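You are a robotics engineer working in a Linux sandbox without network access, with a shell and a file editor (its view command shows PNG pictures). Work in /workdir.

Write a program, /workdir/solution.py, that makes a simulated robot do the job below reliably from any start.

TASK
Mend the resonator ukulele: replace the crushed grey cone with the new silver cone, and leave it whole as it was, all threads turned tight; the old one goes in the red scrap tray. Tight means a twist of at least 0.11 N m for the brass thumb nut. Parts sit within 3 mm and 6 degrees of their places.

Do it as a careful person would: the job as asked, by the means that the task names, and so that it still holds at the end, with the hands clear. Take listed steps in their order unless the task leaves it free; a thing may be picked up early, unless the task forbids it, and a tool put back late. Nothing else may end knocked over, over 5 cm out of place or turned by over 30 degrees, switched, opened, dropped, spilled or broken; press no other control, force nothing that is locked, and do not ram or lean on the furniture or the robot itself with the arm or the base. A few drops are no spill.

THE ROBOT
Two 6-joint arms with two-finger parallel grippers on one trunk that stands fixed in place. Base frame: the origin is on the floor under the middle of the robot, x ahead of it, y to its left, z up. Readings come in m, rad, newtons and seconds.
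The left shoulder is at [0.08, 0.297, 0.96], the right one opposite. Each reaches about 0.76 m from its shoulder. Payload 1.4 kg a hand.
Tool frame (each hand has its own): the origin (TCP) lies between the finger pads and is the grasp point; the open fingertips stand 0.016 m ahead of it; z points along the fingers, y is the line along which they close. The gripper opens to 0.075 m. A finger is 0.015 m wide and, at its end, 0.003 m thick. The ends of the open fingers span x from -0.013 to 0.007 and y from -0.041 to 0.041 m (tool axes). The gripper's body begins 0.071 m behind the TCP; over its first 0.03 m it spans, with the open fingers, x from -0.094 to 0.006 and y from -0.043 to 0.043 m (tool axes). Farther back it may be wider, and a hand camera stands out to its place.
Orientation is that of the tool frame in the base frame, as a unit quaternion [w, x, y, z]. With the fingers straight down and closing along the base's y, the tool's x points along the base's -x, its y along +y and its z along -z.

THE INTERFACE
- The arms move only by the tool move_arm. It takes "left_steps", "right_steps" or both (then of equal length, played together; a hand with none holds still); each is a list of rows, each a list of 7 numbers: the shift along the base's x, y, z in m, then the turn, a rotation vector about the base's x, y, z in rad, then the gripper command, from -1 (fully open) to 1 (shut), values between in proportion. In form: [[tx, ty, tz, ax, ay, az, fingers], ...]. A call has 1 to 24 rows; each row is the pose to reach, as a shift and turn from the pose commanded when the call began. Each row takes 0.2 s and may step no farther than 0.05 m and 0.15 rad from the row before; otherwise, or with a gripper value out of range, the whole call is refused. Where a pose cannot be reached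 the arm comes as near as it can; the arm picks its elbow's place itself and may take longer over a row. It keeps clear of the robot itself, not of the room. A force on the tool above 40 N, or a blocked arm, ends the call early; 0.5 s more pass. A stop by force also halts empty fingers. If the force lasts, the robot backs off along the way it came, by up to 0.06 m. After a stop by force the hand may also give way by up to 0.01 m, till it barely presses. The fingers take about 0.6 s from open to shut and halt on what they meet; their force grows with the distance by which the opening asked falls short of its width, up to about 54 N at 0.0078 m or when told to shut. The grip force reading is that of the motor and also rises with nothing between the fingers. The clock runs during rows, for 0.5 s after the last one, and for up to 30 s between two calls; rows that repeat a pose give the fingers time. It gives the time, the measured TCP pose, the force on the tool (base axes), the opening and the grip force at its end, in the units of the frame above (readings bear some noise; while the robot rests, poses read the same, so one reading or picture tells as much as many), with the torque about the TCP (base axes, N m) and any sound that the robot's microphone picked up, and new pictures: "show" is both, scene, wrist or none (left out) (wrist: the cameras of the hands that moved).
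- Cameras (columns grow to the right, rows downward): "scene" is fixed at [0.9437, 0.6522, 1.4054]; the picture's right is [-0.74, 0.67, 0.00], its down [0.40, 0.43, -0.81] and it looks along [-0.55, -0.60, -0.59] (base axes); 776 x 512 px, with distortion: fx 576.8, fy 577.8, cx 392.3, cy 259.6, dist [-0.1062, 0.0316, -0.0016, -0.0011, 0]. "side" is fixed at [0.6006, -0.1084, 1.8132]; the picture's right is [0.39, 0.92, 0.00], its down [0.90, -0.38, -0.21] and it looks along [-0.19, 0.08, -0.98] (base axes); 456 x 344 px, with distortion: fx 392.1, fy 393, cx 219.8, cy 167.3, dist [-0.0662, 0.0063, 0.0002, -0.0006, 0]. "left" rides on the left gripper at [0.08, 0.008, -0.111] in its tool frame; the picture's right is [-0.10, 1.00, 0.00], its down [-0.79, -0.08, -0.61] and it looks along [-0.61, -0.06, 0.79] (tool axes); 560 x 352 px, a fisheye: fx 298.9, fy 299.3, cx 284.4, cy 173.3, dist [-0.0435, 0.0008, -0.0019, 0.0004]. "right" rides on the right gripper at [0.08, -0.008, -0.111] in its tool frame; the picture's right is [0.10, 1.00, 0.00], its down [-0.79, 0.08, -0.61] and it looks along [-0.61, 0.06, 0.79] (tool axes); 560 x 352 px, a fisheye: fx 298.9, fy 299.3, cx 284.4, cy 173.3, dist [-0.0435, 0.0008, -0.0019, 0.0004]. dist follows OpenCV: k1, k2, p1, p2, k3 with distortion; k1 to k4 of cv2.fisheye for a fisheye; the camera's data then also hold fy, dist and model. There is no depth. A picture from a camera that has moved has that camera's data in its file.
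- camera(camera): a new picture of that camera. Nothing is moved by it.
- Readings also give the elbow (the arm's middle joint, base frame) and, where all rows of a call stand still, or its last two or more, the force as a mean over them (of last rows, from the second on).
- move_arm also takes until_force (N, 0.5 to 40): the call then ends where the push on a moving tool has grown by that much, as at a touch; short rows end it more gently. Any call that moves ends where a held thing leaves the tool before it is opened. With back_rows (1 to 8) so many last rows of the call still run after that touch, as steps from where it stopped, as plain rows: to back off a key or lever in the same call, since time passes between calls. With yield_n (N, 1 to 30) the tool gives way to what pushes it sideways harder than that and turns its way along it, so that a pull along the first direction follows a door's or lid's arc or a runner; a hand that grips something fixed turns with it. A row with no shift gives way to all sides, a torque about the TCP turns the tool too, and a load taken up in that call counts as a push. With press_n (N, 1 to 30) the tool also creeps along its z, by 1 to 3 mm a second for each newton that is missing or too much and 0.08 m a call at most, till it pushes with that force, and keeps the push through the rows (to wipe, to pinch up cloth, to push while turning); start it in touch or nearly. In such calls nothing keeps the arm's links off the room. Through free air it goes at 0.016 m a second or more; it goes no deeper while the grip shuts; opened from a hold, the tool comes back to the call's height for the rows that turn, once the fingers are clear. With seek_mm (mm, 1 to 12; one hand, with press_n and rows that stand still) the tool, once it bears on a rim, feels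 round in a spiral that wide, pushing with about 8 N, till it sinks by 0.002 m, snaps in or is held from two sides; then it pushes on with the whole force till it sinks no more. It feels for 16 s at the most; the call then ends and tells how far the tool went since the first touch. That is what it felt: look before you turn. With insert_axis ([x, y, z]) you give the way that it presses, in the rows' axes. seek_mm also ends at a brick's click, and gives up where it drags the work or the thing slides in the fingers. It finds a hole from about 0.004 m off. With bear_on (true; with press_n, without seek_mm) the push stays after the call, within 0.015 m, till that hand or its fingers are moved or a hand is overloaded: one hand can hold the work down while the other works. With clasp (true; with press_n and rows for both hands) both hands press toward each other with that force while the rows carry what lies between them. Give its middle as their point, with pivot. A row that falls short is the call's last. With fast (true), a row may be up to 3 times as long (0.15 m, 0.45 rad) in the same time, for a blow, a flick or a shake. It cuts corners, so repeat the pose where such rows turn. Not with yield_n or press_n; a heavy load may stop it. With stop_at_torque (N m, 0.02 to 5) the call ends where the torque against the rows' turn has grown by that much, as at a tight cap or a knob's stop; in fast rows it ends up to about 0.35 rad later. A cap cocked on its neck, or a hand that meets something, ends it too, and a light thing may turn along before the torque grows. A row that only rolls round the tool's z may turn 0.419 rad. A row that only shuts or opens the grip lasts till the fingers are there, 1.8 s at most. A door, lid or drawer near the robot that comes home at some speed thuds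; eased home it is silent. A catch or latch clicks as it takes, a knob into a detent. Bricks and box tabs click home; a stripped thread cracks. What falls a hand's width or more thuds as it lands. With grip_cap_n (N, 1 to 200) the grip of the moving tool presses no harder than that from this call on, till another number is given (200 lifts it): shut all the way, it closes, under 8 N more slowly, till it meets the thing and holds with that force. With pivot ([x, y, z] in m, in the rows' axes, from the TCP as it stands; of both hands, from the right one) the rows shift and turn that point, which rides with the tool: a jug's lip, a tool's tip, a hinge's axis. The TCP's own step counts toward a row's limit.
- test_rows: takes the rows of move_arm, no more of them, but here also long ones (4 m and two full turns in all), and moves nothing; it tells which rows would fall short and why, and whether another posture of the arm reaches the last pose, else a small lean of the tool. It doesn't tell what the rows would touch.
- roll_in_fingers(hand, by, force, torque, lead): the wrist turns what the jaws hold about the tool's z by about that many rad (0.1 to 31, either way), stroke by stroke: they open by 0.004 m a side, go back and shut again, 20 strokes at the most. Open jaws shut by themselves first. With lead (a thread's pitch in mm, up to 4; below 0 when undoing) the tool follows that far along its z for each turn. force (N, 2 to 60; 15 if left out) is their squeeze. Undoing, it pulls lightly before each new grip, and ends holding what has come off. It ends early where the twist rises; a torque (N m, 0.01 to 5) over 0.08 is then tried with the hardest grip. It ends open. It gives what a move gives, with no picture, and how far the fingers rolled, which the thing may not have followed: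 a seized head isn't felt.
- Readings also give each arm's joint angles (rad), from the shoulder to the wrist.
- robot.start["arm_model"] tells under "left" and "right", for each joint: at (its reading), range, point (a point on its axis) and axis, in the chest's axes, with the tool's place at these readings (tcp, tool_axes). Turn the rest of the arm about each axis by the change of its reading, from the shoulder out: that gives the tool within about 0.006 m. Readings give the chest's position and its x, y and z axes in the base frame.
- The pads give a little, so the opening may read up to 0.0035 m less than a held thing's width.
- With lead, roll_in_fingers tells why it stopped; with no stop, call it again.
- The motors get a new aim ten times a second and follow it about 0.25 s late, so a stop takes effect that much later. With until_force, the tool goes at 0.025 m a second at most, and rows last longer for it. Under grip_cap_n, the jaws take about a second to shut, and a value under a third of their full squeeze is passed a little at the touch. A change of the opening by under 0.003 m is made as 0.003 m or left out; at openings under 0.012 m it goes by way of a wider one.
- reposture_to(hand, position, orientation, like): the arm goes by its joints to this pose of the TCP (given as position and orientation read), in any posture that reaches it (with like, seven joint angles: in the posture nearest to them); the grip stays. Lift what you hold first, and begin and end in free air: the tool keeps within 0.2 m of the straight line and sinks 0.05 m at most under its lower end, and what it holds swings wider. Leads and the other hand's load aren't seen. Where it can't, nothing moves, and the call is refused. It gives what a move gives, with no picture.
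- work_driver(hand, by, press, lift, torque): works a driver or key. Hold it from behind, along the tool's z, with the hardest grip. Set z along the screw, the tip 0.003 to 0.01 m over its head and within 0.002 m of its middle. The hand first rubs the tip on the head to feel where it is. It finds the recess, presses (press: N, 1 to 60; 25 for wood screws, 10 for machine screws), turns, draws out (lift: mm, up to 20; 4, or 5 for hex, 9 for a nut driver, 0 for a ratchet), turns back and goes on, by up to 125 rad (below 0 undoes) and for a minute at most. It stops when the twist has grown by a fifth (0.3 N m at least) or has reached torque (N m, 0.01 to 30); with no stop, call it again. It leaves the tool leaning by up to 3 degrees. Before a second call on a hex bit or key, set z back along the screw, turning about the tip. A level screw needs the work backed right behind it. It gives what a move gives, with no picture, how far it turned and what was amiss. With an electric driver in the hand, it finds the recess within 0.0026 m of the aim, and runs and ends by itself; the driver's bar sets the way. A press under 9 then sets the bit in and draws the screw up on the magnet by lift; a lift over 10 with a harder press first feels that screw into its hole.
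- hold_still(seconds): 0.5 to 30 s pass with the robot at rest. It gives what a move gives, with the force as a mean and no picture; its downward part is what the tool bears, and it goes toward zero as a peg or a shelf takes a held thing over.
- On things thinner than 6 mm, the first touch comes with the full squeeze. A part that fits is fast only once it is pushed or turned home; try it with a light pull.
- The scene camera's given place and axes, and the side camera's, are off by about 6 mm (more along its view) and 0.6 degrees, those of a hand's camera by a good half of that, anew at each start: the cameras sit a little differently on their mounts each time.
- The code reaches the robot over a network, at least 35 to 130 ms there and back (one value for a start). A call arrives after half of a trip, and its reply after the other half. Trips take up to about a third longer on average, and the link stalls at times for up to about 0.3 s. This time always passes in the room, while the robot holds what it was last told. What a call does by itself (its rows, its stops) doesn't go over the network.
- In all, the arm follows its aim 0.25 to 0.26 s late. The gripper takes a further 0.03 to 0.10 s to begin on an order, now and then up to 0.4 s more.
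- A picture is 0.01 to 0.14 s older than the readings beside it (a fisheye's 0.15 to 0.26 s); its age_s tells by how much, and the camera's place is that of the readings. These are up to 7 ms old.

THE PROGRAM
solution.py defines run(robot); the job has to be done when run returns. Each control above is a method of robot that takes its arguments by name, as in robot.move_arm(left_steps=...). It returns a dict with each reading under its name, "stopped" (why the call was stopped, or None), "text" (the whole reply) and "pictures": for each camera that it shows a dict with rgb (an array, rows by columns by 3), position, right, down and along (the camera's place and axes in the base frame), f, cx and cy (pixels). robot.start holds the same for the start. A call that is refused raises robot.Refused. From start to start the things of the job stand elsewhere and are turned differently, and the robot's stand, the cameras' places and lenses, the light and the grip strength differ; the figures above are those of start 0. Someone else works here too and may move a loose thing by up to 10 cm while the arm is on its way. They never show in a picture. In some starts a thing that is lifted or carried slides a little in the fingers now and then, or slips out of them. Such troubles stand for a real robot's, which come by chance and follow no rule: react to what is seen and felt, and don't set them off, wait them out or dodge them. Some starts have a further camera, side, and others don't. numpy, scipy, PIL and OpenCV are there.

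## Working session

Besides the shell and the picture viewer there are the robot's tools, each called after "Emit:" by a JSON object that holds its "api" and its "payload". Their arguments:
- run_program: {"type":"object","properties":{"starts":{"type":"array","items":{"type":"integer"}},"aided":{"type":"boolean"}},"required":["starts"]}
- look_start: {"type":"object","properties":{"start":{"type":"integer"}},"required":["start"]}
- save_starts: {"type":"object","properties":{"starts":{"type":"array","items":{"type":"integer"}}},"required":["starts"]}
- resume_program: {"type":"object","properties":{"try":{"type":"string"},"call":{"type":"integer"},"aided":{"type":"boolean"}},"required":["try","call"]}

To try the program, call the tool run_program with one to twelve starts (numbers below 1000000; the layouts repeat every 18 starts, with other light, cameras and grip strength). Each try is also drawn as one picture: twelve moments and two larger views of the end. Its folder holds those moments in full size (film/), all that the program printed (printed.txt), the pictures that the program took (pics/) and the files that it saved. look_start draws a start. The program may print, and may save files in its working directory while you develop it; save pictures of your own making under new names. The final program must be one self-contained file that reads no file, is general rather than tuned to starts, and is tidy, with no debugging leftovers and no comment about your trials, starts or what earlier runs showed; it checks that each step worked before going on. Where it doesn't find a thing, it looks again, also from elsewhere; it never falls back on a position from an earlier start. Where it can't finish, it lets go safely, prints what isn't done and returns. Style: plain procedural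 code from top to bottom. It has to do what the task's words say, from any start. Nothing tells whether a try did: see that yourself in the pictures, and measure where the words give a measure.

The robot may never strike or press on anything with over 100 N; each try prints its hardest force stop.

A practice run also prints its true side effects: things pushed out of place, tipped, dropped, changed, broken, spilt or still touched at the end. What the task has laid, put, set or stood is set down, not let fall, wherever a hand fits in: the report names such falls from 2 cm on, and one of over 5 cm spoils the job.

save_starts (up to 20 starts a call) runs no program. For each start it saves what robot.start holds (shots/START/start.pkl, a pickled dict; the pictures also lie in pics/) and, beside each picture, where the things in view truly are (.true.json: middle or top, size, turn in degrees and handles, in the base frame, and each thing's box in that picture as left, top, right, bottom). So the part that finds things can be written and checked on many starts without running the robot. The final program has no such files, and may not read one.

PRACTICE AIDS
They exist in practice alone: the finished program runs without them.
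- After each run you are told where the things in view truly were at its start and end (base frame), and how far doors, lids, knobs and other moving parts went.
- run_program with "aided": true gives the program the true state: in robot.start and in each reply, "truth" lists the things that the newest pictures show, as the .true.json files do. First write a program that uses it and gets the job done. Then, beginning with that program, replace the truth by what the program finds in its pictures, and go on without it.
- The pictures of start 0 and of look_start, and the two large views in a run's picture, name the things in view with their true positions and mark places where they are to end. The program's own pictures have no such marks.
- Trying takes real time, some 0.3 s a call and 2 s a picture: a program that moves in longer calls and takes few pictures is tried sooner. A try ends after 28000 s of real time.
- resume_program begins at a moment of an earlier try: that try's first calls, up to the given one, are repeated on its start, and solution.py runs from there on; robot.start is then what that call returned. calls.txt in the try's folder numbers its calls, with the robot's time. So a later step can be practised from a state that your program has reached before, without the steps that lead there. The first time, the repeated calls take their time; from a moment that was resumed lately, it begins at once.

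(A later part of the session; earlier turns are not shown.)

View /workdir/v/a.png

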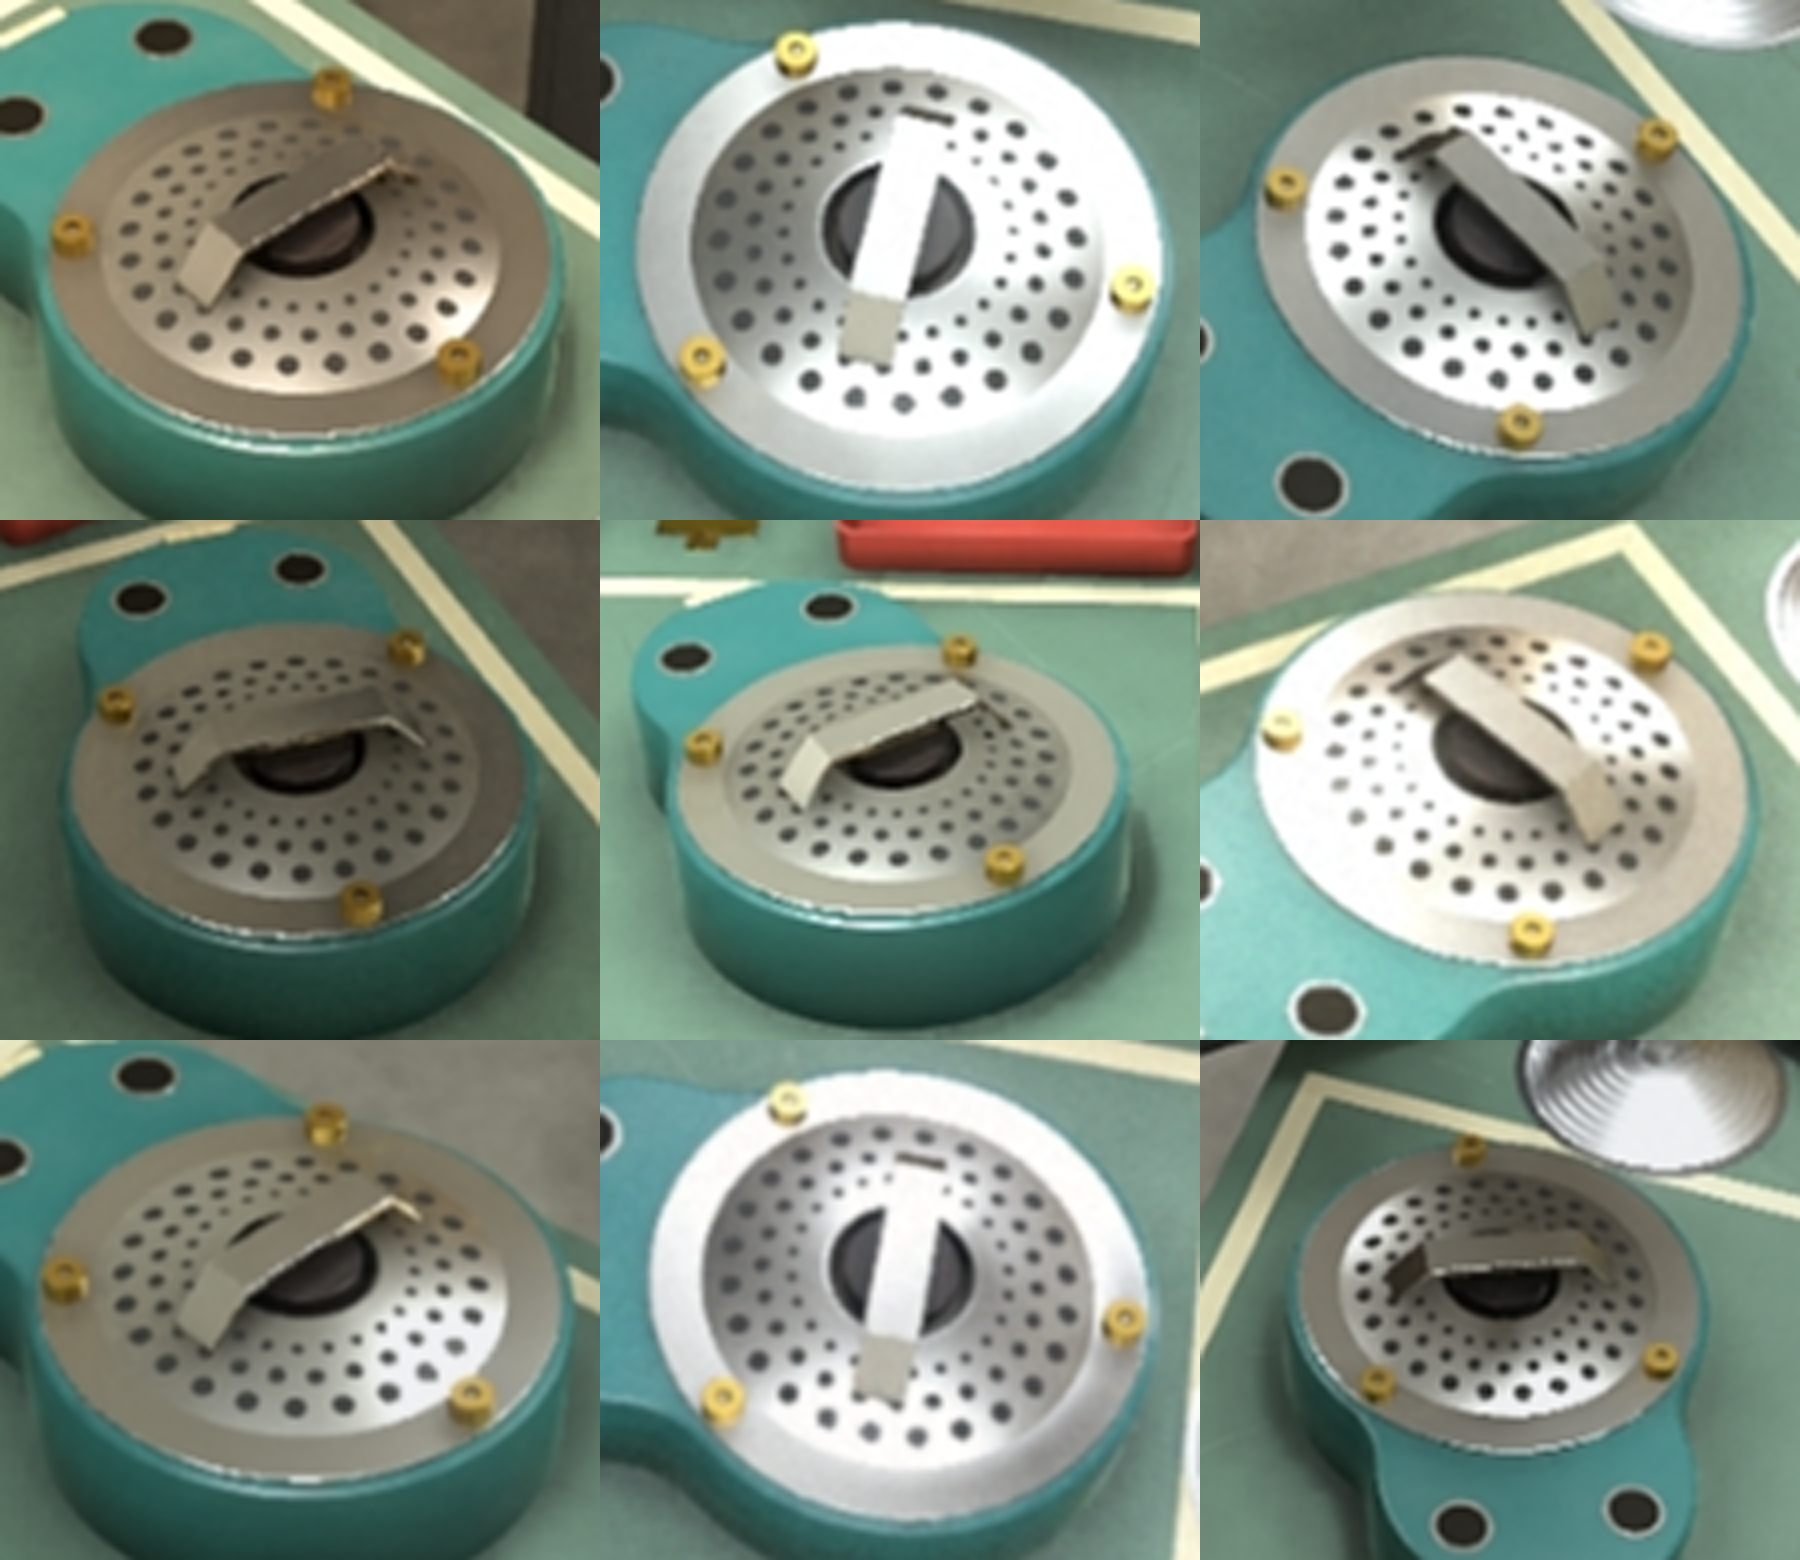

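View /workdir/v/b.png

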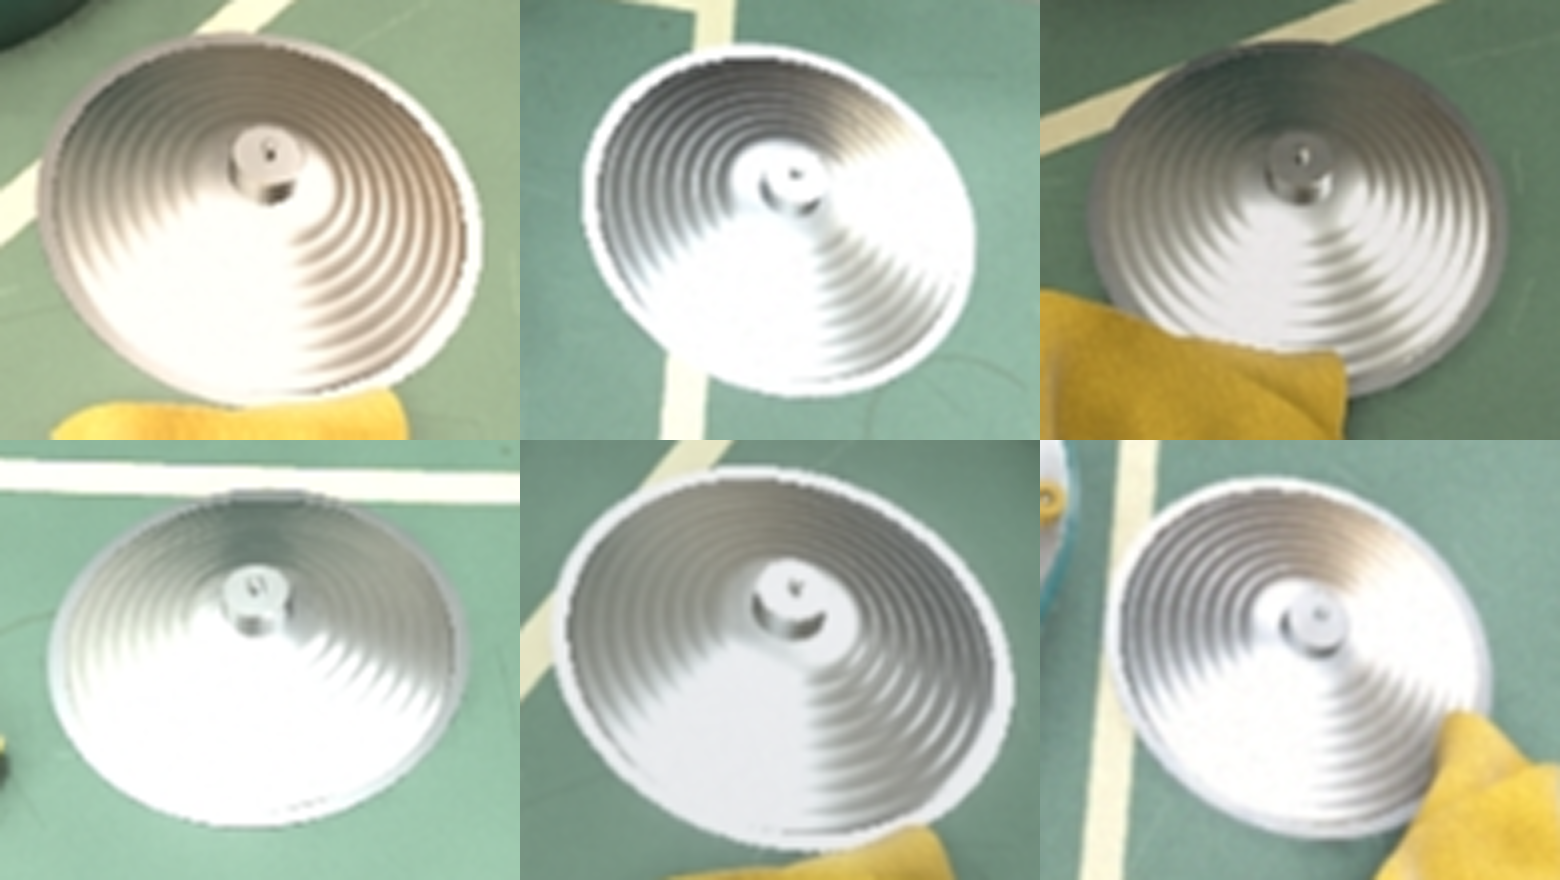

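```bash
cd /workdir
cat > solution.py <<'E'
import numpy as np, pickle, os
from scipy.spatial.transform import Rotation as Rot
LOG=[]
def pose(r,h):
    q=r[h+'_orientation']; return np.array(r[h+'_position']), Rot.from_quat([q[1],q[2],q[3],q[0]]).as_matrix()
def down(yaw):
    return Rot.from_euler('z',yaw).as_matrix()@np.diag([-1.,1,-1])
def run(robot):
    print(os.getcwd(), [m for m in dir(robot) if not m.startswith('_')])
    r=robot.start
    T={t['name']:t for t in r['truth']}
    c=np.array(T['silver cover plate']['centre'])
    cp,cR=pose(r,'left')
    def go(p,R,g=-1,show=None,n=None):
        nonlocal cp,cR,r
        d=p-cp; w=Rot.from_matrix(R@cR.T).as_rotvec()
        n=n or int(max(1,np.ceil(np.linalg.norm(d)/0.03),np.ceil(np.linalg.norm(w)/0.12)))
        rows=[[*(d*k/n),*(w*k/n),g] for k in range(1,n+1)]
        kw={'show':show} if show else {}
        r=robot.move_arm(left_steps=[[float(x) for x in a] for a in rows],**kw)
        cp,cR=p.copy(),R.copy()
        mp,mR=pose(r,'left')
        print('t',r['clock'],'cmd',p.round(4),'err mm',((mp-p)*1e3).round(1),'deg',np.degrees(Rot.from_matrix(mR@R.T).as_rotvec()).round(2),r['left_ft_force'],r['left_finger_gap'],r['stopped'])
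        LOG.append(r)
    go(np.array([c[0]-0.06,c[1],0.93]),down(0),show='both'); print(r['text'])
    go(np.array([c[0]-0.06,c[1],0.93]),down(0))
    go(np.array([c[0]-0.03,c[1],0.88]),down(0),show='wrist')
    p=np.array([c[0],c[1],0.86])
    go(p,down(0),show='wrist')
    for g in (0,0.55,1):
        go(p,down(0),g=g,n=4,show='wrist')
    for ax in range(3):
        for s in (1,1,1,1,1,1,-1,-1,-1,-1,-1,-1):
            p=p.copy(); p[ax]+=s*0.001
            go(p,down(0))
    go(p,down(0.8),show='wrist')
    go(p,down(1.57),show='wrist')
    go(p,down(-0.8),show='wrist')
    go(p,down(-1.57),show='wrist')
    go(p,down(0),show='wrist')
    print(robot.test_rows(left_steps=[[0.02*k,-0.01*k,-0.04,0,0,0,-1] for k in range(1,8)])['text'])
    pickle.dump(LOG,open('log.pkl','wb'))
E
```

```text
(no output)
```

Emit:
{"api": "run_program", "payload": {"starts": [3], "aided": true}}

```text
start 3: the program ran to its end; ended at 52 s after 49 calls; force stops 0; side effects: none; picture: runs/002_start3/film.png
truly, at the start (base frame, m): teal resonator ukulele body middle [0.456, 0.108, 0.774], turned -81.0 degrees; new silver cone middle [0.311, 0.375, 0.758], turned -96.0 degrees; round wooden bridge middle [0.45, 0.145, 0.813], turned -81.0 degrees; silver cover plate middle [0.45, 0.145, 0.813], turned -81.0 degrees; brass thumb nut middle [0.437, 0.229, 0.805], turned -81.0 degrees; brass thumb nut middle [0.523, 0.101, 0.805], turned -81.0 degrees; brass thumb nut middle [0.394, 0.082, 0.805], turned -81.0 degrees; crushed grey cone middle [0.45, 0.145, 0.792], turned -81.0 degrees; scrap top [0.32, -0.267, 0.744], turned -82.0 degrees; red scrap tray middle [0.32, -0.267, 0.754], turned -82.0 degrees; brass baseplate middle [0.5, -0.202, 0.747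], turned -90.0 degrees; polishing cloth middle [0.544, 0.43, 0.76], its own corners [[0.553, 0.39, 0.741], [0.618, 0.45, 0.741], [0.565, 0.371, 0.765], [0.422, 0.464, 0.741]], 22% lying open; wound coil middle [0.585, -0.192, 0.746], turned -90.0 degrees
truly, at the end (base frame, m): teal resonator ukulele body middle [0.456, 0.108, 0.774], turned -81.0 degrees; new silver cone middle [0.311, 0.375, 0.758], turned -96.0 degrees; round wooden bridge middle [0.45, 0.145, 0.813], turned -81.0 degrees; silver cover plate middle [0.45, 0.145, 0.813], turned -81.0 degrees; brass thumb nut middle [0.437, 0.229, 0.805], turned -81.0 degrees; brass thumb nut middle [0.523, 0.101, 0.805], turned -81.0 degrees; brass thumb nut middle [0.394, 0.082, 0.805], turned -81.0 degrees; crushed grey cone middle [0.45, 0.145, 0.792], turned -81.0 degrees; scrap top [0.32, -0.267, 0.744], turned -82.0 degrees; polishing cloth middle [0.544, 0.43, 0.76], its own corners [[0.553, 0.39, 0.741], [0.618, 0.45, 0.741], [0.565, 0.371, 0.765], [0.422, 0.464, 0.741]], 22% lying open; red scrap tray middle [0.32, -0.267, 0.754], turned -82.0 degrees; brass baseplate middle [0.5, -0.202, 0.747], turned -90.0 degrees; wound coil middle [0.585, -0.192, 0.746], turned -90.0 degrees; wax tin middle [0.74, 0.393, 0.76], turned -90.0 degrees; wound coil middle [0.643, -0.192, 0.746], turned -90.0 degrees; ukulele neck leaflet middle [0.877, 0.098, 0.873], turned -90.0 degrees
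.075 None
t 25.8 cmd [0.45  0.148 0.86 ] err mm [-1.1  1.1 -0.8] deg [0.11 0.11 0.11] [1.0, -0.7, -0.9] 0.075 None
t 26.5 cmd [0.45  0.147 0.86 ] err mm [0.7 0.  0.4] deg [ 0.   -0.23 -0.11] [-2.6, 1.1, -0.7] 0.075 None
t 27.3 cmd [0.45  0.146 0.86 ] err mm [0.8 0.6 0.4] deg [ 0.   -0.34 -0.11] [-1.5, 1.3, -0.5] 0.075 None
t 28.1 cmd [0.45  0.145 0.86 ] err mm [0.5 0.5 0.5] deg [ 0.   -0.34 -0.23] [-1.0, 0.2, -0.3] 0.075 None
t 28.9 cmd [0.45  0.145 0.861] err mm [ 1.7 -0.1  0.2] deg [-0.11 -0.46 -0.23] [0.2, 0.7, 0.4] 0.075 None
t 29.7 cmd [0.45  0.145 0.862] err mm [ 1.3 -0.1 -1.1] deg [ 0.   -0.34 -0.23] [1.0, 0.7, 0.1] 0.075 None
t 30.4 cmd [0.45  0.145 0.863] err mm [ 1.5  0.6 -0.7] deg [ 0.   -0.34 -0.11] [0.5, 0.5, -0.4] 0.075 None
t 31.2 cmd [0.45  0.145 0.864] err mm [ 1.2  0.2 -1.6] deg [ 0.   -0.34 -0.23] [0.7, -0.1, 0.2] 0.075 None
t 32.0 cmd [0.45  0.145 0.865] err mm [ 0.5  0.2 -2.3] deg [ 0.   -0.23 -0.23] [0.4, -0.2, -0.6] 0.075 None
t 32.8 cmd [0.45  0.145 0.866] err mm [ 0.7  0.3 -2.1] deg [ 0.   -0.11 -0.23] [-2.0, -0.2, -0.5] 0.075 None
t 33.6 cmd [0.45  0.145 0.865] err mm [ 0.8  0.2 -1. ] deg [ 0.   -0.23 -0.11] [-1.6, 1.1, -0.3] 0.075 None
t 34.4 cmd [0.45  0.145 0.864] err mm [ 0.8 -0.2 -0.1] deg [ 0.   -0.23 -0.23] [0.8, 0.1, 1.0] 0.075 None
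t 35.1 cmd [0.45  0.145 0.863] err mm [ 0.9 -0.1  0.3] deg [ 0.   -0.23 -0.11] [1.2, 0.0, 0.9] 0.075 None
t 35.9 cmd [0.45  0.145 0.862] err mm [0.7 0.4 1.1] deg [ 0.   -0.11 -0.11] [0.4, 0.4, 0.6] 0.075 None
t 36.7 cmd [0.45  0.145 0.861] err mm [-0.5  0.4  0. ] deg [ 0.11  0.   -0.11] [0.8, -0.3, -0.2] 0.075 None
t 37.5 cmd [0.45  0.145 0.86 ] err mm [-0.6  0.4  1. ] deg [ 0.11  0.   -0.11] [0.6, 0.0, 0.7] 0.075 None
t 39.6 cmd [0.45  0.145 0.86 ] err mm [-0.4  0.3 -1.4] deg [ 0.06  0.15 -0.45] [2.1, -1.3, -0.3] 0.075 None
t 41.6 cmd [0.45  0.145 0.86 ] err mm [-1.1  0.9 -0.9] deg [ 0.08  0.24 -0.28] [2.1, -1.1, 0.5] 0.075 None
t 46.1 cmd [0.45  0.145 0.86 ] err mm [-0.8  1.  -1.4] deg [0.13 0.32 0.55] [1.7, -0.8, 0.2] 0.075 None
t 48.1 cmd [0.45  0.145 0.86 ] err mm [-0.4  1.1 -1. ] deg [-0.    0.16  0.12] [2.1, -0.9, -0.8] 0.075 None
t 51.6 cmd [0.45  0.145 0.86 ] err mm [-1.8  0.3 -1.1] deg [ 0.23  0.23 -0.46] [-2.0, 0.9, -1.1] 0.075 None
left hand would fall short: row 4, 5, 6, 7 (row 4: the arm can't take that pose from this posture; short by 0.024 m and 0.0 rad; no clear posture reaches the last pose from here; it does with the tool turned by [0.0, -0.524, 0.0] rad about the base axes)
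```

```bash
cd /workdir; ls runs/002_start3 runs/002_start3/*/ | head -80; head -c 3500 runs/002_start3/printed.txt; sed -n 22,50p runs/002_start3/printed.txt; head -5 runs/002_start3/calls.txt
```

```text
runs/002_start3:
calls.txt
film
film.png
log.pkl
pics
printed.txt
solution.py

runs/002_start3/film/:
00_0s.png
01_1s.png
02_7s.png
03_12s.png
04_18s.png
05_23s.png
06_29s.png
07_34s.png
08_40s.png
09_46s.png
10_52s.png
11_52s.png

runs/002_start3/pics/:
000_left.json
000_left.png
000_right.json
000_right.png
000_scene.json
000_scene.png
000_side.json
000_side.png
001_left.json
001_left.png
001_scene.json
001_scene.png
003_left.json
003_left.png
004_left.json
004_left.png
005_left.json
005_left.png
006_left.json
006_left.png
008_left.json
008_left.png
050_left.json
050_left.png
052_left.json
052_left.png
053_left.json
053_left.png
055_left.json
055_left.png
056_left.json
056_left.png
/workdir/runs/002_start3 ['Refused', 'start']
t 1.2 cmd [0.39  0.145 0.93 ] err mm [-0.4  2.9  2.1] deg [ 0.    0.   -0.23] [-1.3, 0.6, -0.6] 0.075 None
clock: 1.2
left_position: [0.3896, 0.1479, 0.9321]
left_orientation: [0.0, 0.002, 1.0, 0.0]
left_ft_force: [-1.3, 0.6, -0.6]
left_moment: [0.01, 0.01, -0.02]
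left_finger_gap: 0.075
left_finger_force: 0.1
left_joint angles: [0.387, 0.522, 0.0, 1.354, 1.265, 1.571, 0.384]
left_elbow: [0.1999, 0.2429, 1.1889]
right_position: [0.2703, -0.0464, 0.976]
right_orientation: [0.003, -0.003, 1.0, -0.001]
right_ft_force: [-0.2, 0.1, 0.4]
right_moment: [0.02, -0.02, 0.0]
right_finger_gap: 0.075
right_finger_force: 0.0
right_joint angles: [0.787, 0.335, 0.0, 1.447, 1.358, 1.574, 0.782]
right_elbow: [0.135, -0.2239, 1.209]
left joints allow a turn about the tool's z of: [2.443, -1.571]
chest position: [-0.0001, -0.0001, 0.96]
chest axes: [[1.0, 0.0, 0.0], [0.0, 1.0, 0.0], [0.0, 0.0, 1.0]]
t 2.0 cmd [0.39  0.145 0.93 ] err mm [0.  2.8 2. ] deg [ 0.   -0.11 -0.23] [-1.6, -0.3, -0.5] 0.075 None
t 3.0 cmd [0.42  0.145 0.88 ] err mm [-2.2 -0.9  0.2] deg [0.11 0.11 0.23] [-2.8, 0.8, -0.6] 0.075 None
t 4.0 cmd [0.45  0.145 0.86 ] err mm [ 0.5 -1.   1.6] deg [ 0.   -0.34  0.23] [-1.8, 0.5, -0.5] 0.075 None
t 5.6 cmd [0.45  0.145 0.86 ] err mm [ 0.6 -1.1  1.2] deg [ 0.   -0.23  0.23] [-1.1, 1.6, -0.5] 0.0381 None
t 7.2 cmd [0.45  0.145 0.86 ] err mm [-0.6 -0.1 -0.5] deg [0.11 0.   0.23] [1.5, -1.1, 0.6] 0.017 None
t 8.8 cmd [0.45  0.145 0.86 ] err mm [-0.6 -0.3 -0.2] deg [0.11 0.11 0.  ] [-0.3, -0.4, -0.1] 0.0 None
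t 10.0 cmd [0.451 0.145 0.86 ] err mm [ 0.7 -0.8  1.2] deg [ 0.   -0.34  0.11] [-0.5, -1.0, -0.2] 0.075 None
t 10.9 cmd [0.452 0.145 0.86 ] err mm [-0.3 -0.8  1.2] deg [ 0.   -0.34  0.11] [-0.3, -0.3, -0.4] 0.075 None
t 11.7 cmd [0.453 0.145 0.86 ] err mm [0.9 0.6 1.6] deg [-0.11 -0.34  0.34] [-2.9, 1.0, -0.6] 0.075 None
t 12.4 cmd [0.454 0.145 0.86 ] err mm [ 1.2 -0.4  1.5] deg [-0.11 -0.46  0.23] [-1.4, 0.2, 0.6] 0.075 None
t 13.2 cmd [0.455 0.145 0.86 ] err mm [ 1.3 -0.4  1.2] deg [-0.11 -0.34  0.34] [-2.1, 0.6, 0.1] 0.075 None
t 14.0 cmd [0.456 0.145 0.86 ] err mm [ 0.8 -0.5  1. ] deg [-0.11 -0.34  0.23] [-1.8, 1.1, -0.6] 0.075 None
t 14.8 cmd [0.455 0.145 0.86 ] err mm [ 0.   0.2 -0.7] deg [0.11 0.   0.23] [3.3, -0.9, -0.2] 0.075 None
t 15.6 cmd [0.454 0.145 0.86 ] err mm [-1.   0.7 -0.5] deg [0.11 0.11 0.23] [2.5, -1.0, 0.9] 0.075 None
t 16.4 cmd [0.453 0.145 0.86 ] err mm [-1.   0.9 -1.9] deg [0.23 0.23 0.23] [2.5, -0.2, 0.0] 0.075 None
t 17.1 cmd [0.452 0.145 0.86 ] err mm [-1.4  0.4 -1.8] deg [0.23 0.23 0.11] [2.4, -1.5, -0.3] 0.075 None
t 17.9 cmd [0.451 0.145 0.86 ] err mm [-0.5  0.6 -1.2] deg [0.23 0.23 0.11] [2.1, -1.4, 0.0] 0.075 None
t 18.7 cmd [0.45  0.145 0.86 ] err mm [-0.7  0.3 -1.4] deg [0.23 0.23 0.11] [1.7, -1.1, 0.1] 0.075 None
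t 19.5 cmd [0.45  0.146 0.86 ] err mm [-0.5  0.4 -1.3] deg [0.23 0.23 0.23] [0.8, 0.3, -0.3] 0.075 None
t 20.3 cmd [0.45  0.147 0.86 ] err mm [-0.2 -0.1 -0.8] deg [0.23 0.23 0.23] [-0.5, -1.1, 0.0] 0.075 None
t 21.1 cmd [0.45  0.148 0.86 ] err mm [ 0.  -0.6 -0.7] deg [0.23 0.23 0.34] [-0.3, 0.2, -0.4] 0.075 None
t 21.8 cmd [0.45  0.149 0.86 ] err mm [-0.1 -0.5 -0.3] deg [0.11 0.11 0.34] [1.5, -0.7, -0.2] 0.075 None
t 22.6 cmd [0.45 0.15 0.86] err mm [-1.2  0.3 -0.6] deg [0.23 0.34 0.34] [1.1, 0.1, 0.0] 0.075 None
t 23.4 cmd [0.45  0.151 0.86 ] err mm [-1.2  0.  -0.9] deg [0.23 0.34 0.34] [2.2, -0.7, -0.5] 0.075 None
t 24.2 cmd [0.45 0.15 0.86] err mm [-chest axes: [[1.0, 0.0, 0.0], [0.0, 1.0, 0.0], [0.0, 0.0, 1.0]]
t 2.0 cmd [0.39  0.145 0.93 ] err mm [0.  2.8 2. ] deg [ 0.   -0.11 -0.23] [-1.6, -0.3, -0.5] 0.075 None
t 3.0 cmd [0.42  0.145 0.88 ] err mm [-2.2 -0.9  0.2] deg [0.11 0.11 0.23] [-2.8, 0.8, -0.6] 0.075 None
t 4.0 cmd [0.45  0.145 0.86 ] err mm [ 0.5 -1.   1.6] deg [ 0.   -0.34  0.23] [-1.8, 0.5, -0.5] 0.075 None
t 5.6 cmd [0.45  0.145 0.86 ] err mm [ 0.6 -1.1  1.2] deg [ 0.   -0.23  0.23] [-1.1, 1.6, -0.5] 0.0381 None
t 7.2 cmd [0.45  0.145 0.86 ] err mm [-0.6 -0.1 -0.5] deg [0.11 0.   0.23] [1.5, -1.1, 0.6] 0.017 None
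t 8.8 cmd [0.45  0.145 0.86 ] err mm [-0.6 -0.3 -0.2] deg [0.11 0.11 0.  ] [-0.3, -0.4, -0.1] 0.0 None
t 10.0 cmd [0.451 0.145 0.86 ] err mm [ 0.7 -0.8  1.2] deg [ 0.   -0.34  0.11] [-0.5, -1.0, -0.2] 0.075 None
t 10.9 cmd [0.452 0.145 0.86 ] err mm [-0.3 -0.8  1.2] deg [ 0.   -0.34  0.11] [-0.3, -0.3, -0.4] 0.075 None
t 11.7 cmd [0.453 0.145 0.86 ] err mm [0.9 0.6 1.6] deg [-0.11 -0.34  0.34] [-2.9, 1.0, -0.6] 0.075 None
t 12.4 cmd [0.454 0.145 0.86 ] err mm [ 1.2 -0.4  1.5] deg [-0.11 -0.46  0.23] [-1.4, 0.2, 0.6] 0.075 None
t 13.2 cmd [0.455 0.145 0.86 ] err mm [ 1.3 -0.4  1.2] deg [-0.11 -0.34  0.34] [-2.1, 0.6, 0.1] 0.075 None
t 14.0 cmd [0.456 0.145 0.86 ] err mm [ 0.8 -0.5  1. ] deg [-0.11 -0.34  0.23] [-1.8, 1.1, -0.6] 0.075 None
t 14.8 cmd [0.455 0.145 0.86 ] err mm [ 0.   0.2 -0.7] deg [0.11 0.   0.23] [3.3, -0.9, -0.2] 0.075 None
t 15.6 cmd [0.454 0.145 0.86 ] err mm [-1.   0.7 -0.5] deg [0.11 0.11 0.23] [2.5, -1.0, 0.9] 0.075 None
t 16.4 cmd [0.453 0.145 0.86 ] err mm [-1.   0.9 -1.9] deg [0.23 0.23 0.23] [2.5, -0.2, 0.0] 0.075 None
t 17.1 cmd [0.452 0.145 0.86 ] err mm [-1.4  0.4 -1.8] deg [0.23 0.23 0.11] [2.4, -1.5, -0.3] 0.075 None
t 17.9 cmd [0.451 0.145 0.86 ] err mm [-0.5  0.6 -1.2] deg [0.23 0.23 0.11] [2.1, -1.4, 0.0] 0.075 None
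t 18.7 cmd [0.45  0.145 0.86 ] err mm [-0.7  0.3 -1.4] deg [0.23 0.23 0.11] [1.7, -1.1, 0.1] 0.075 None
t 19.5 cmd [0.45  0.146 0.86 ] err mm [-0.5  0.4 -1.3] deg [0.23 0.23 0.23] [0.8, 0.3, -0.3] 0.075 None
t 20.3 cmd [0.45  0.147 0.86 ] err mm [-0.2 -0.1 -0.8] deg [0.23 0.23 0.23] [-0.5, -1.1, 0.0] 0.075 None
t 21.1 cmd [0.45  0.148 0.86 ] err mm [ 0.  -0.6 -0.7] deg [0.23 0.23 0.34] [-0.3, 0.2, -0.4] 0.075 None
t 21.8 cmd [0.45  0.149 0.86 ] err mm [-0.1 -0.5 -0.3] deg [0.11 0.11 0.34] [1.5, -0.7, -0.2] 0.075 None
t 22.6 cmd [0.45 0.15 0.86] err mm [-1.2  0.3 -0.6] deg [0.23 0.34 0.34] [1.1, 0.1, 0.0] 0.075 None
t 23.4 cmd [0.45  0.151 0.86 ] err mm [-1.2  0.  -0.9] deg [0.23 0.34 0.34] [2.2, -0.7, -0.5] 0.075 None
t 24.2 cmd [0.45 0.15 0.86] err mm [-1.1  0.3 -0.8] deg [0.23 0.23 0.23] [0.1, 0.3, 0.0] 0.075 None
t 25.0 cmd [0.45  0.149 0.86 ] err mm [-1.3  0.2 -0.5] deg [0.23 0.23 0.11] [-1.2, -0.2, -0.2] 0.075 None
t 25.8 cmd [0.45  0.148 0.86 ] err mm [-1.1  1.1 -0.8] deg [0.11 0.11 0.11] [1.0, -0.7, -0.9] 0.075 None
t 26.5 cmd [0.45  0.147 0.86 ] err mm [0.7 0.  0.4] deg [ 0.   -0.23 -0.11] [-2.6, 1.1, -0.7] 0.075 None
1 1.2 s move_arm
2 2.0 s move_arm
3 3.0 s move_arm
4 4.0 s move_arm
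5 5.6 s move_arm
```

```bash
cd /workdir; cat > mont.py <<'E'
import sys, cv2, numpy as np, os
# mont.py out cols scale [crop=x0,y0,x1,y1] files...
out, cols, sc = sys.argv[1], int(sys.argv[2]), float(sys.argv[3]); fs=sys.argv[4:]; crop=None
if fs[0].startswith('crop='): crop=[int(x) for x in fs[0][5:].split(',')]; fs=fs[1:]
ims=[]
for f in fs:
    m=cv2.imread(f)
    if crop: m=m[crop[1]:crop[3],crop[0]:crop[2]]
    m=cv2.resize(m,None,fx=sc,fy=sc,interpolation=cv2.INTER_CUBIC if sc>1 else cv2.INTER_AREA)
    cv2.putText(m,os.path.basename(f)[:-4],(3,14),0,0.5,(0,255,255),1); ims.append(m)
H=max(m.shape[0] for m in ims); W=max(m.shape[1] for m in ims)
rows=(len(ims)+cols-1)//cols; o=np.zeros((rows*H,cols*W,3),np.uint8)
for k,m in enumerate(ims): o[k//cols*H:k//cols*H+m.shape[0],k%cols*W:k%cols*W+m.shape[1]]=m
cv2.imwrite(out,o)
E
P=runs/002_start3/pics; python3 mont.py v/a.png 3 1.15 $P/00[134568]_left.png $P/05[025]_left.png
```

```text
(no output)
```

View /workdir/v/a.png

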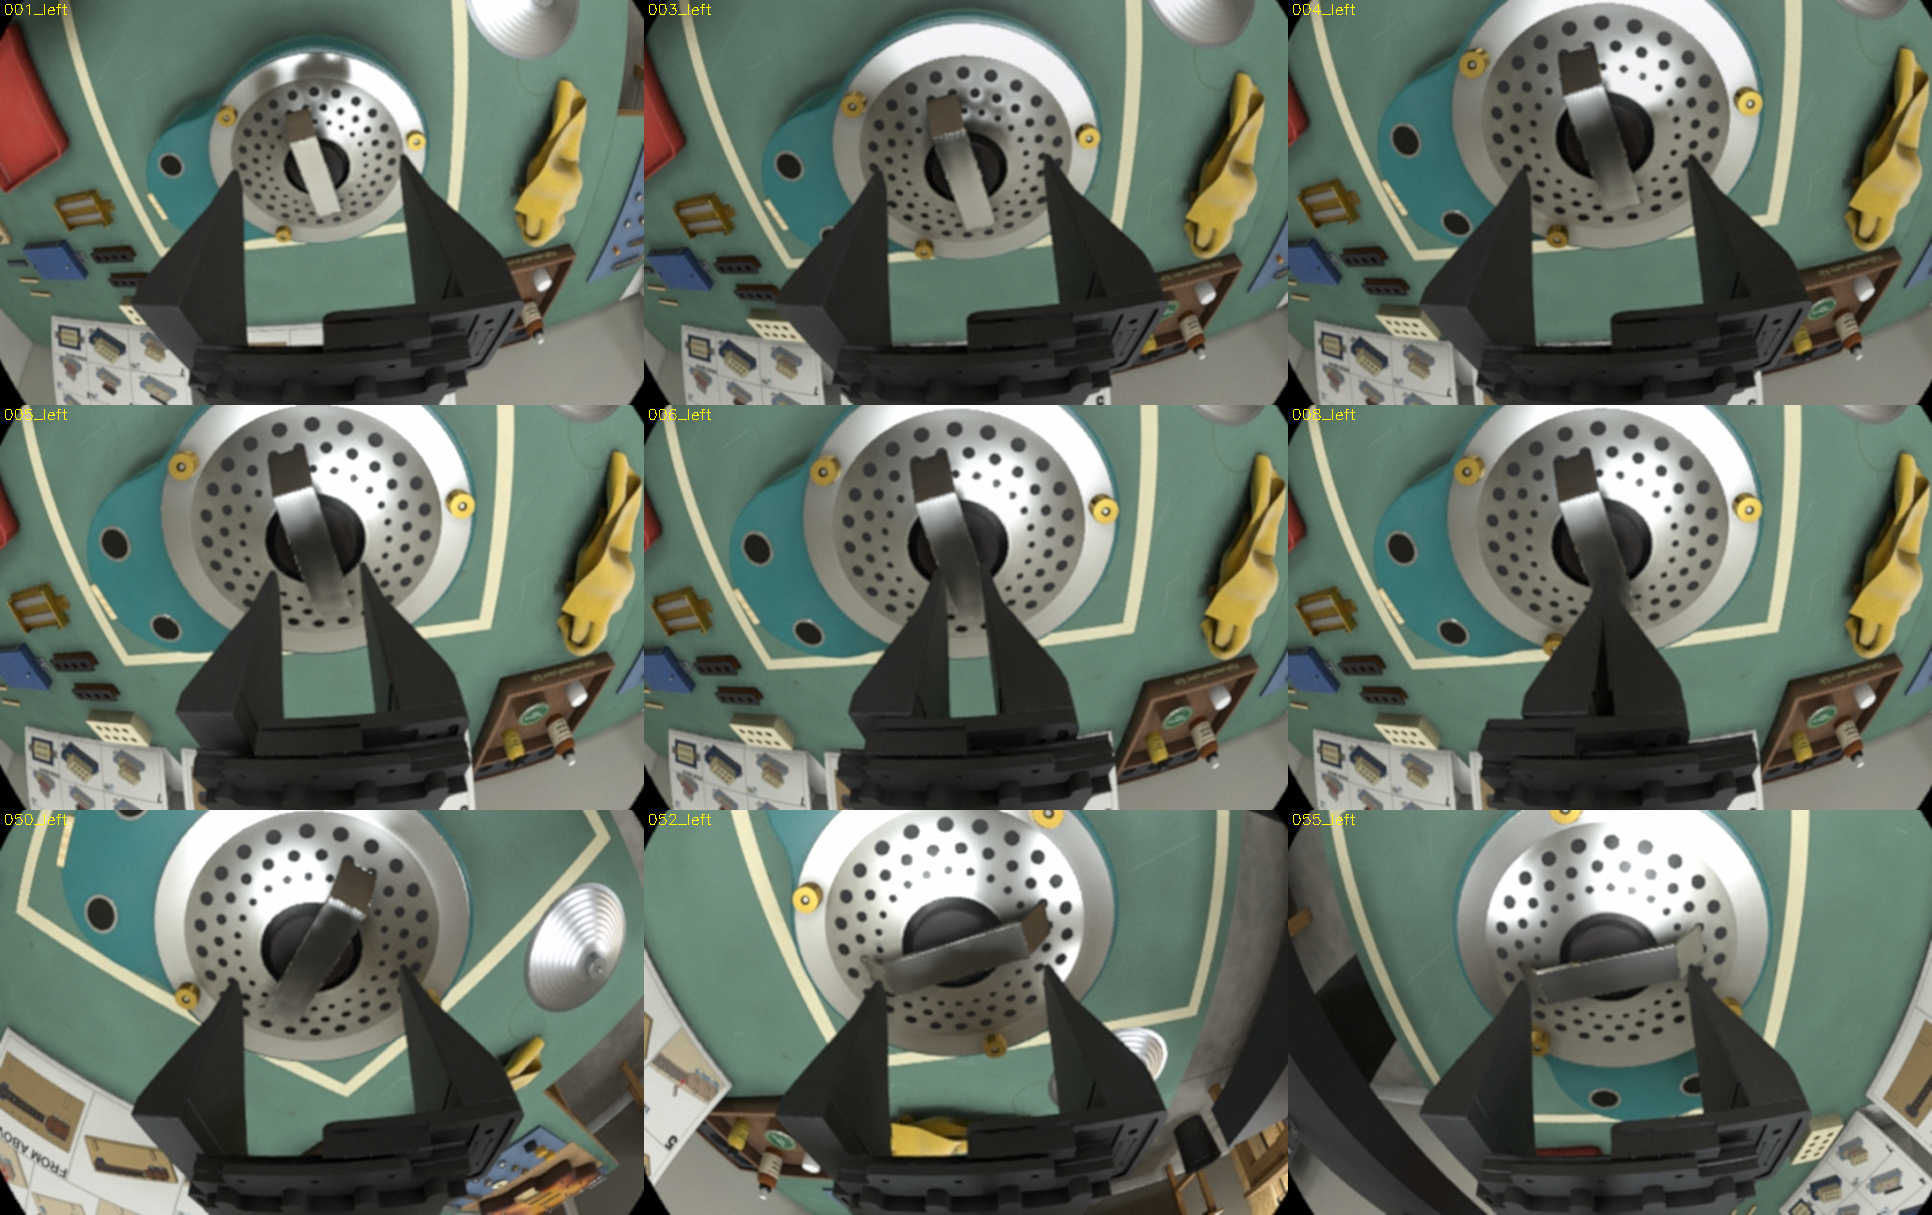

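```bash
cd /workdir; cat > lib0.py <<'E'
import numpy as np, cv2, pickle, json
from scipy.spatial.transform import Rotation as Rot
from scipy.optimize import least_squares
def rigid(R=np.eye(3), p=(0,0,0)):
    T=np.eye(4); T[:3,:3]=R; T[:3,3]=p; return T
def rot(v): return Rot.from_rotvec(v).as_matrix()
def rotz(a): return rot([0,0,a])
def logr(R): return Rot.from_matrix(R).as_rotvec()
def twist(x): return rigid(rot(x[3:6]),x[:3])
def untwist(T): return np.r_[T[:3,3],logr(T[:3,:3])]
inv=np.linalg.inv
def apply(T,P): return np.asarray(P)@T[:3,:3].T+T[:3,3]
def cam_pose(pic):
    R=np.c_[pic['right'],pic['down'],pic['along']]; U,_,V=np.linalg.svd(R)
    return rigid(U@V,pic['position'])
def project(pic,P):
    P=np.asarray(P,float); x,y,z=P[...,0],P[...,1],P[...,2]; k=pic['dist']
    if pic['model']=='fisheye':
        r=np.hypot(x,y)+1e-12; t=np.arctan2(r,z); t2=t*t
        s=t*(1+t2*(k[0]+t2*(k[1]+t2*(k[2]+t2*k[3]))))/r; u,v=x*s,y*s
    else:
        z=np.maximum(z,1e-3); x,y=x/z,y/z; r2=np.minimum(x*x+y*y,1.5); s=1+r2*(k[0]+r2*(k[1]+r2*k[4]))
        u=x*s+2*k[2]*x*y+k[3]*(r2+2*x*x); v=y*s+k[2]*(r2+2*y*y)+2*k[3]*x*y
    return np.stack([pic['f']*u+pic['cx'],pic['fy']*v+pic['cy']],-1)
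def rays(pic,uv):
    uv=np.asarray(uv,float); u=(uv[...,0]-pic['cx'])/pic['f']; v=(uv[...,1]-pic['cy'])/pic['fy']; k=pic['dist']
    if pic['model']=='fisheye':
        d=np.hypot(u,v)+1e-12; t=d.copy()
        for _ in range(8):
            t2=t*t; t=d/(1+t2*(k[0]+t2*(k[1]+t2*(k[2]+t2*k[3]))))
        return np.stack([np.sin(t)*u/d,np.sin(t)*v/d,np.cos(t)],-1)
    x,y=u,v
    for _ in range(8):
        r2=x*x+y*y; s=1+r2*(k[0]+r2*(k[1]+r2*k[4]))
        x,y=(u-2*k[2]*x*y-k[3]*(r2+2*x*x))/s,(v-k[2]*(r2+2*y*y)-2*k[3]*x*y)/s
    d=np.stack([x,y,np.ones_like(x)],-1); return d/np.linalg.norm(d,axis=-1,keepdims=True)
def on_plane(pic,C,uv,z):
    d=rays(pic,uv)@C[:3,:3].T; return C[:3,3]+d*((z-C[2,3])/d[...,2])[...,None]
def ortho(pic,C,cx,cy,half,res,z):
    g=np.arange(-half,half+1e-9,res); X,Y=np.meshgrid(cx+g,cy+g)
    Z=z(X,Y) if callable(z) else np.full_like(X,z)
    uv=project(pic,apply(inv(C),np.stack([X,Y,Z],-1))).astype(np.float32)
    return cv2.remap(pic['rgb'],uv[...,0],uv[...,1],cv2.INTER_CUBIC)
def tool_pose(r,h):
    q=r[h+'_orientation']; return rigid(Rot.from_quat([q[1],q[2],q[3],q[0]]).as_matrix(),r[h+'_position'])
def save(name,rgb): cv2.imwrite(name,np.ascontiguousarray(rgb[...,::-1]))
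np.set_printoptions(precision=4,suppress=True,linewidth=160)
E
cat > t1.py <<'E'
from lib0 import *
L=pickle.load(open('runs/002_start3/log.pkl','rb'))
print(L[0].keys()); print(L[0]['truth'][2:4])
ims=[]
for r in L:
    if 'left' in r['pictures']:
        pic=r['pictures']['left']; C=cam_pose(pic)
        print(untwist(inv(tool_pose(r,'left'))@C), pic['f'],pic['cx'],pic['cy'])
        B=rigid(rotz(np.radians(-81)),[0.45,0.145,0.8])
        ims.append(ortho(pic,inv(B)@C,0,0,0.12,0.0004,lambda X,Y: np.clip((0.075-np.hypot(X,Y))*0.2,0,0.01)))
save('v/a.png',np.vstack([np.hstack([ims[i] for i in (1,6,7)]),np.hstack([ims[i] for i in (8,9,0)])]))
E
python3 t1.py
```

```text
dict_keys(['stopped', 'text', 'clock', 'left_position', 'left_orientation', 'left_ft_force', 'left_moment', 'left_finger_gap', 'left_finger_force', 'left_joint angles', 'left_elbow', 'right_position', 'right_orientation', 'right_ft_force', 'right_moment', 'right_finger_gap', 'right_finger_force', 'right_joint angles', 'right_elbow', "left joints allow a turn about the tool's z of", 'chest position', 'chest axes', 'truth', 'pictures'])
[{'name': 'round wooden bridge', 'centre': [0.45, 0.145, 0.813], 'size': [0.044, 0.044, 0.016], 'yaw': -81.0, 'tilt': 0, 'foot_top_z': [0.805, 0.821]}, {'name': 'silver cover plate', 'centre': [0.45, 0.145, 0.813], 'size': [0.189, 0.189, 0.03], 'yaw': -81.0, 'tilt': 0, 'foot_top_z': [0.798, 0.827], 'handles': [[0.45, 0.145, 0.826]]}]
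[ 0.0801  0.008  -0.1094 -0.4973 -0.5471  1.6017] 298.9 284.4 173.3
[ 0.0797  0.0079 -0.1093 -0.4959 -0.5488  1.603 ] 298.9 284.4 173.3
[ 0.0797  0.0081 -0.1094 -0.4958 -0.5485  1.6026] 298.9 284.4 173.3
[ 0.0796  0.0079 -0.1093 -0.4963 -0.5473  1.6029] 298.9 284.4 173.3
[ 0.0799  0.0079 -0.1095 -0.4966 -0.5477  1.6014] 298.9 284.4 173.3
[ 0.0801  0.0077 -0.109  -0.4976 -0.5492  1.6018] 298.9 284.4 173.3
[ 0.0797  0.0083 -0.1094 -0.498  -0.548   1.6022] 298.9 284.4 173.3
[ 0.0793  0.0086 -0.1092 -0.496  -0.5498  1.6009] 298.9 284.4 173.3
[ 0.0797  0.007  -0.1094 -0.4978 -0.547   1.6024] 298.9 284.4 173.3
[ 0.0793  0.0066 -0.1095 -0.4977 -0.5454  1.6027] 298.9 284.4 173.3
[ 0.0801  0.0083 -0.1095 -0.4969 -0.5502  1.6016] 298.9 284.4 173.3
```

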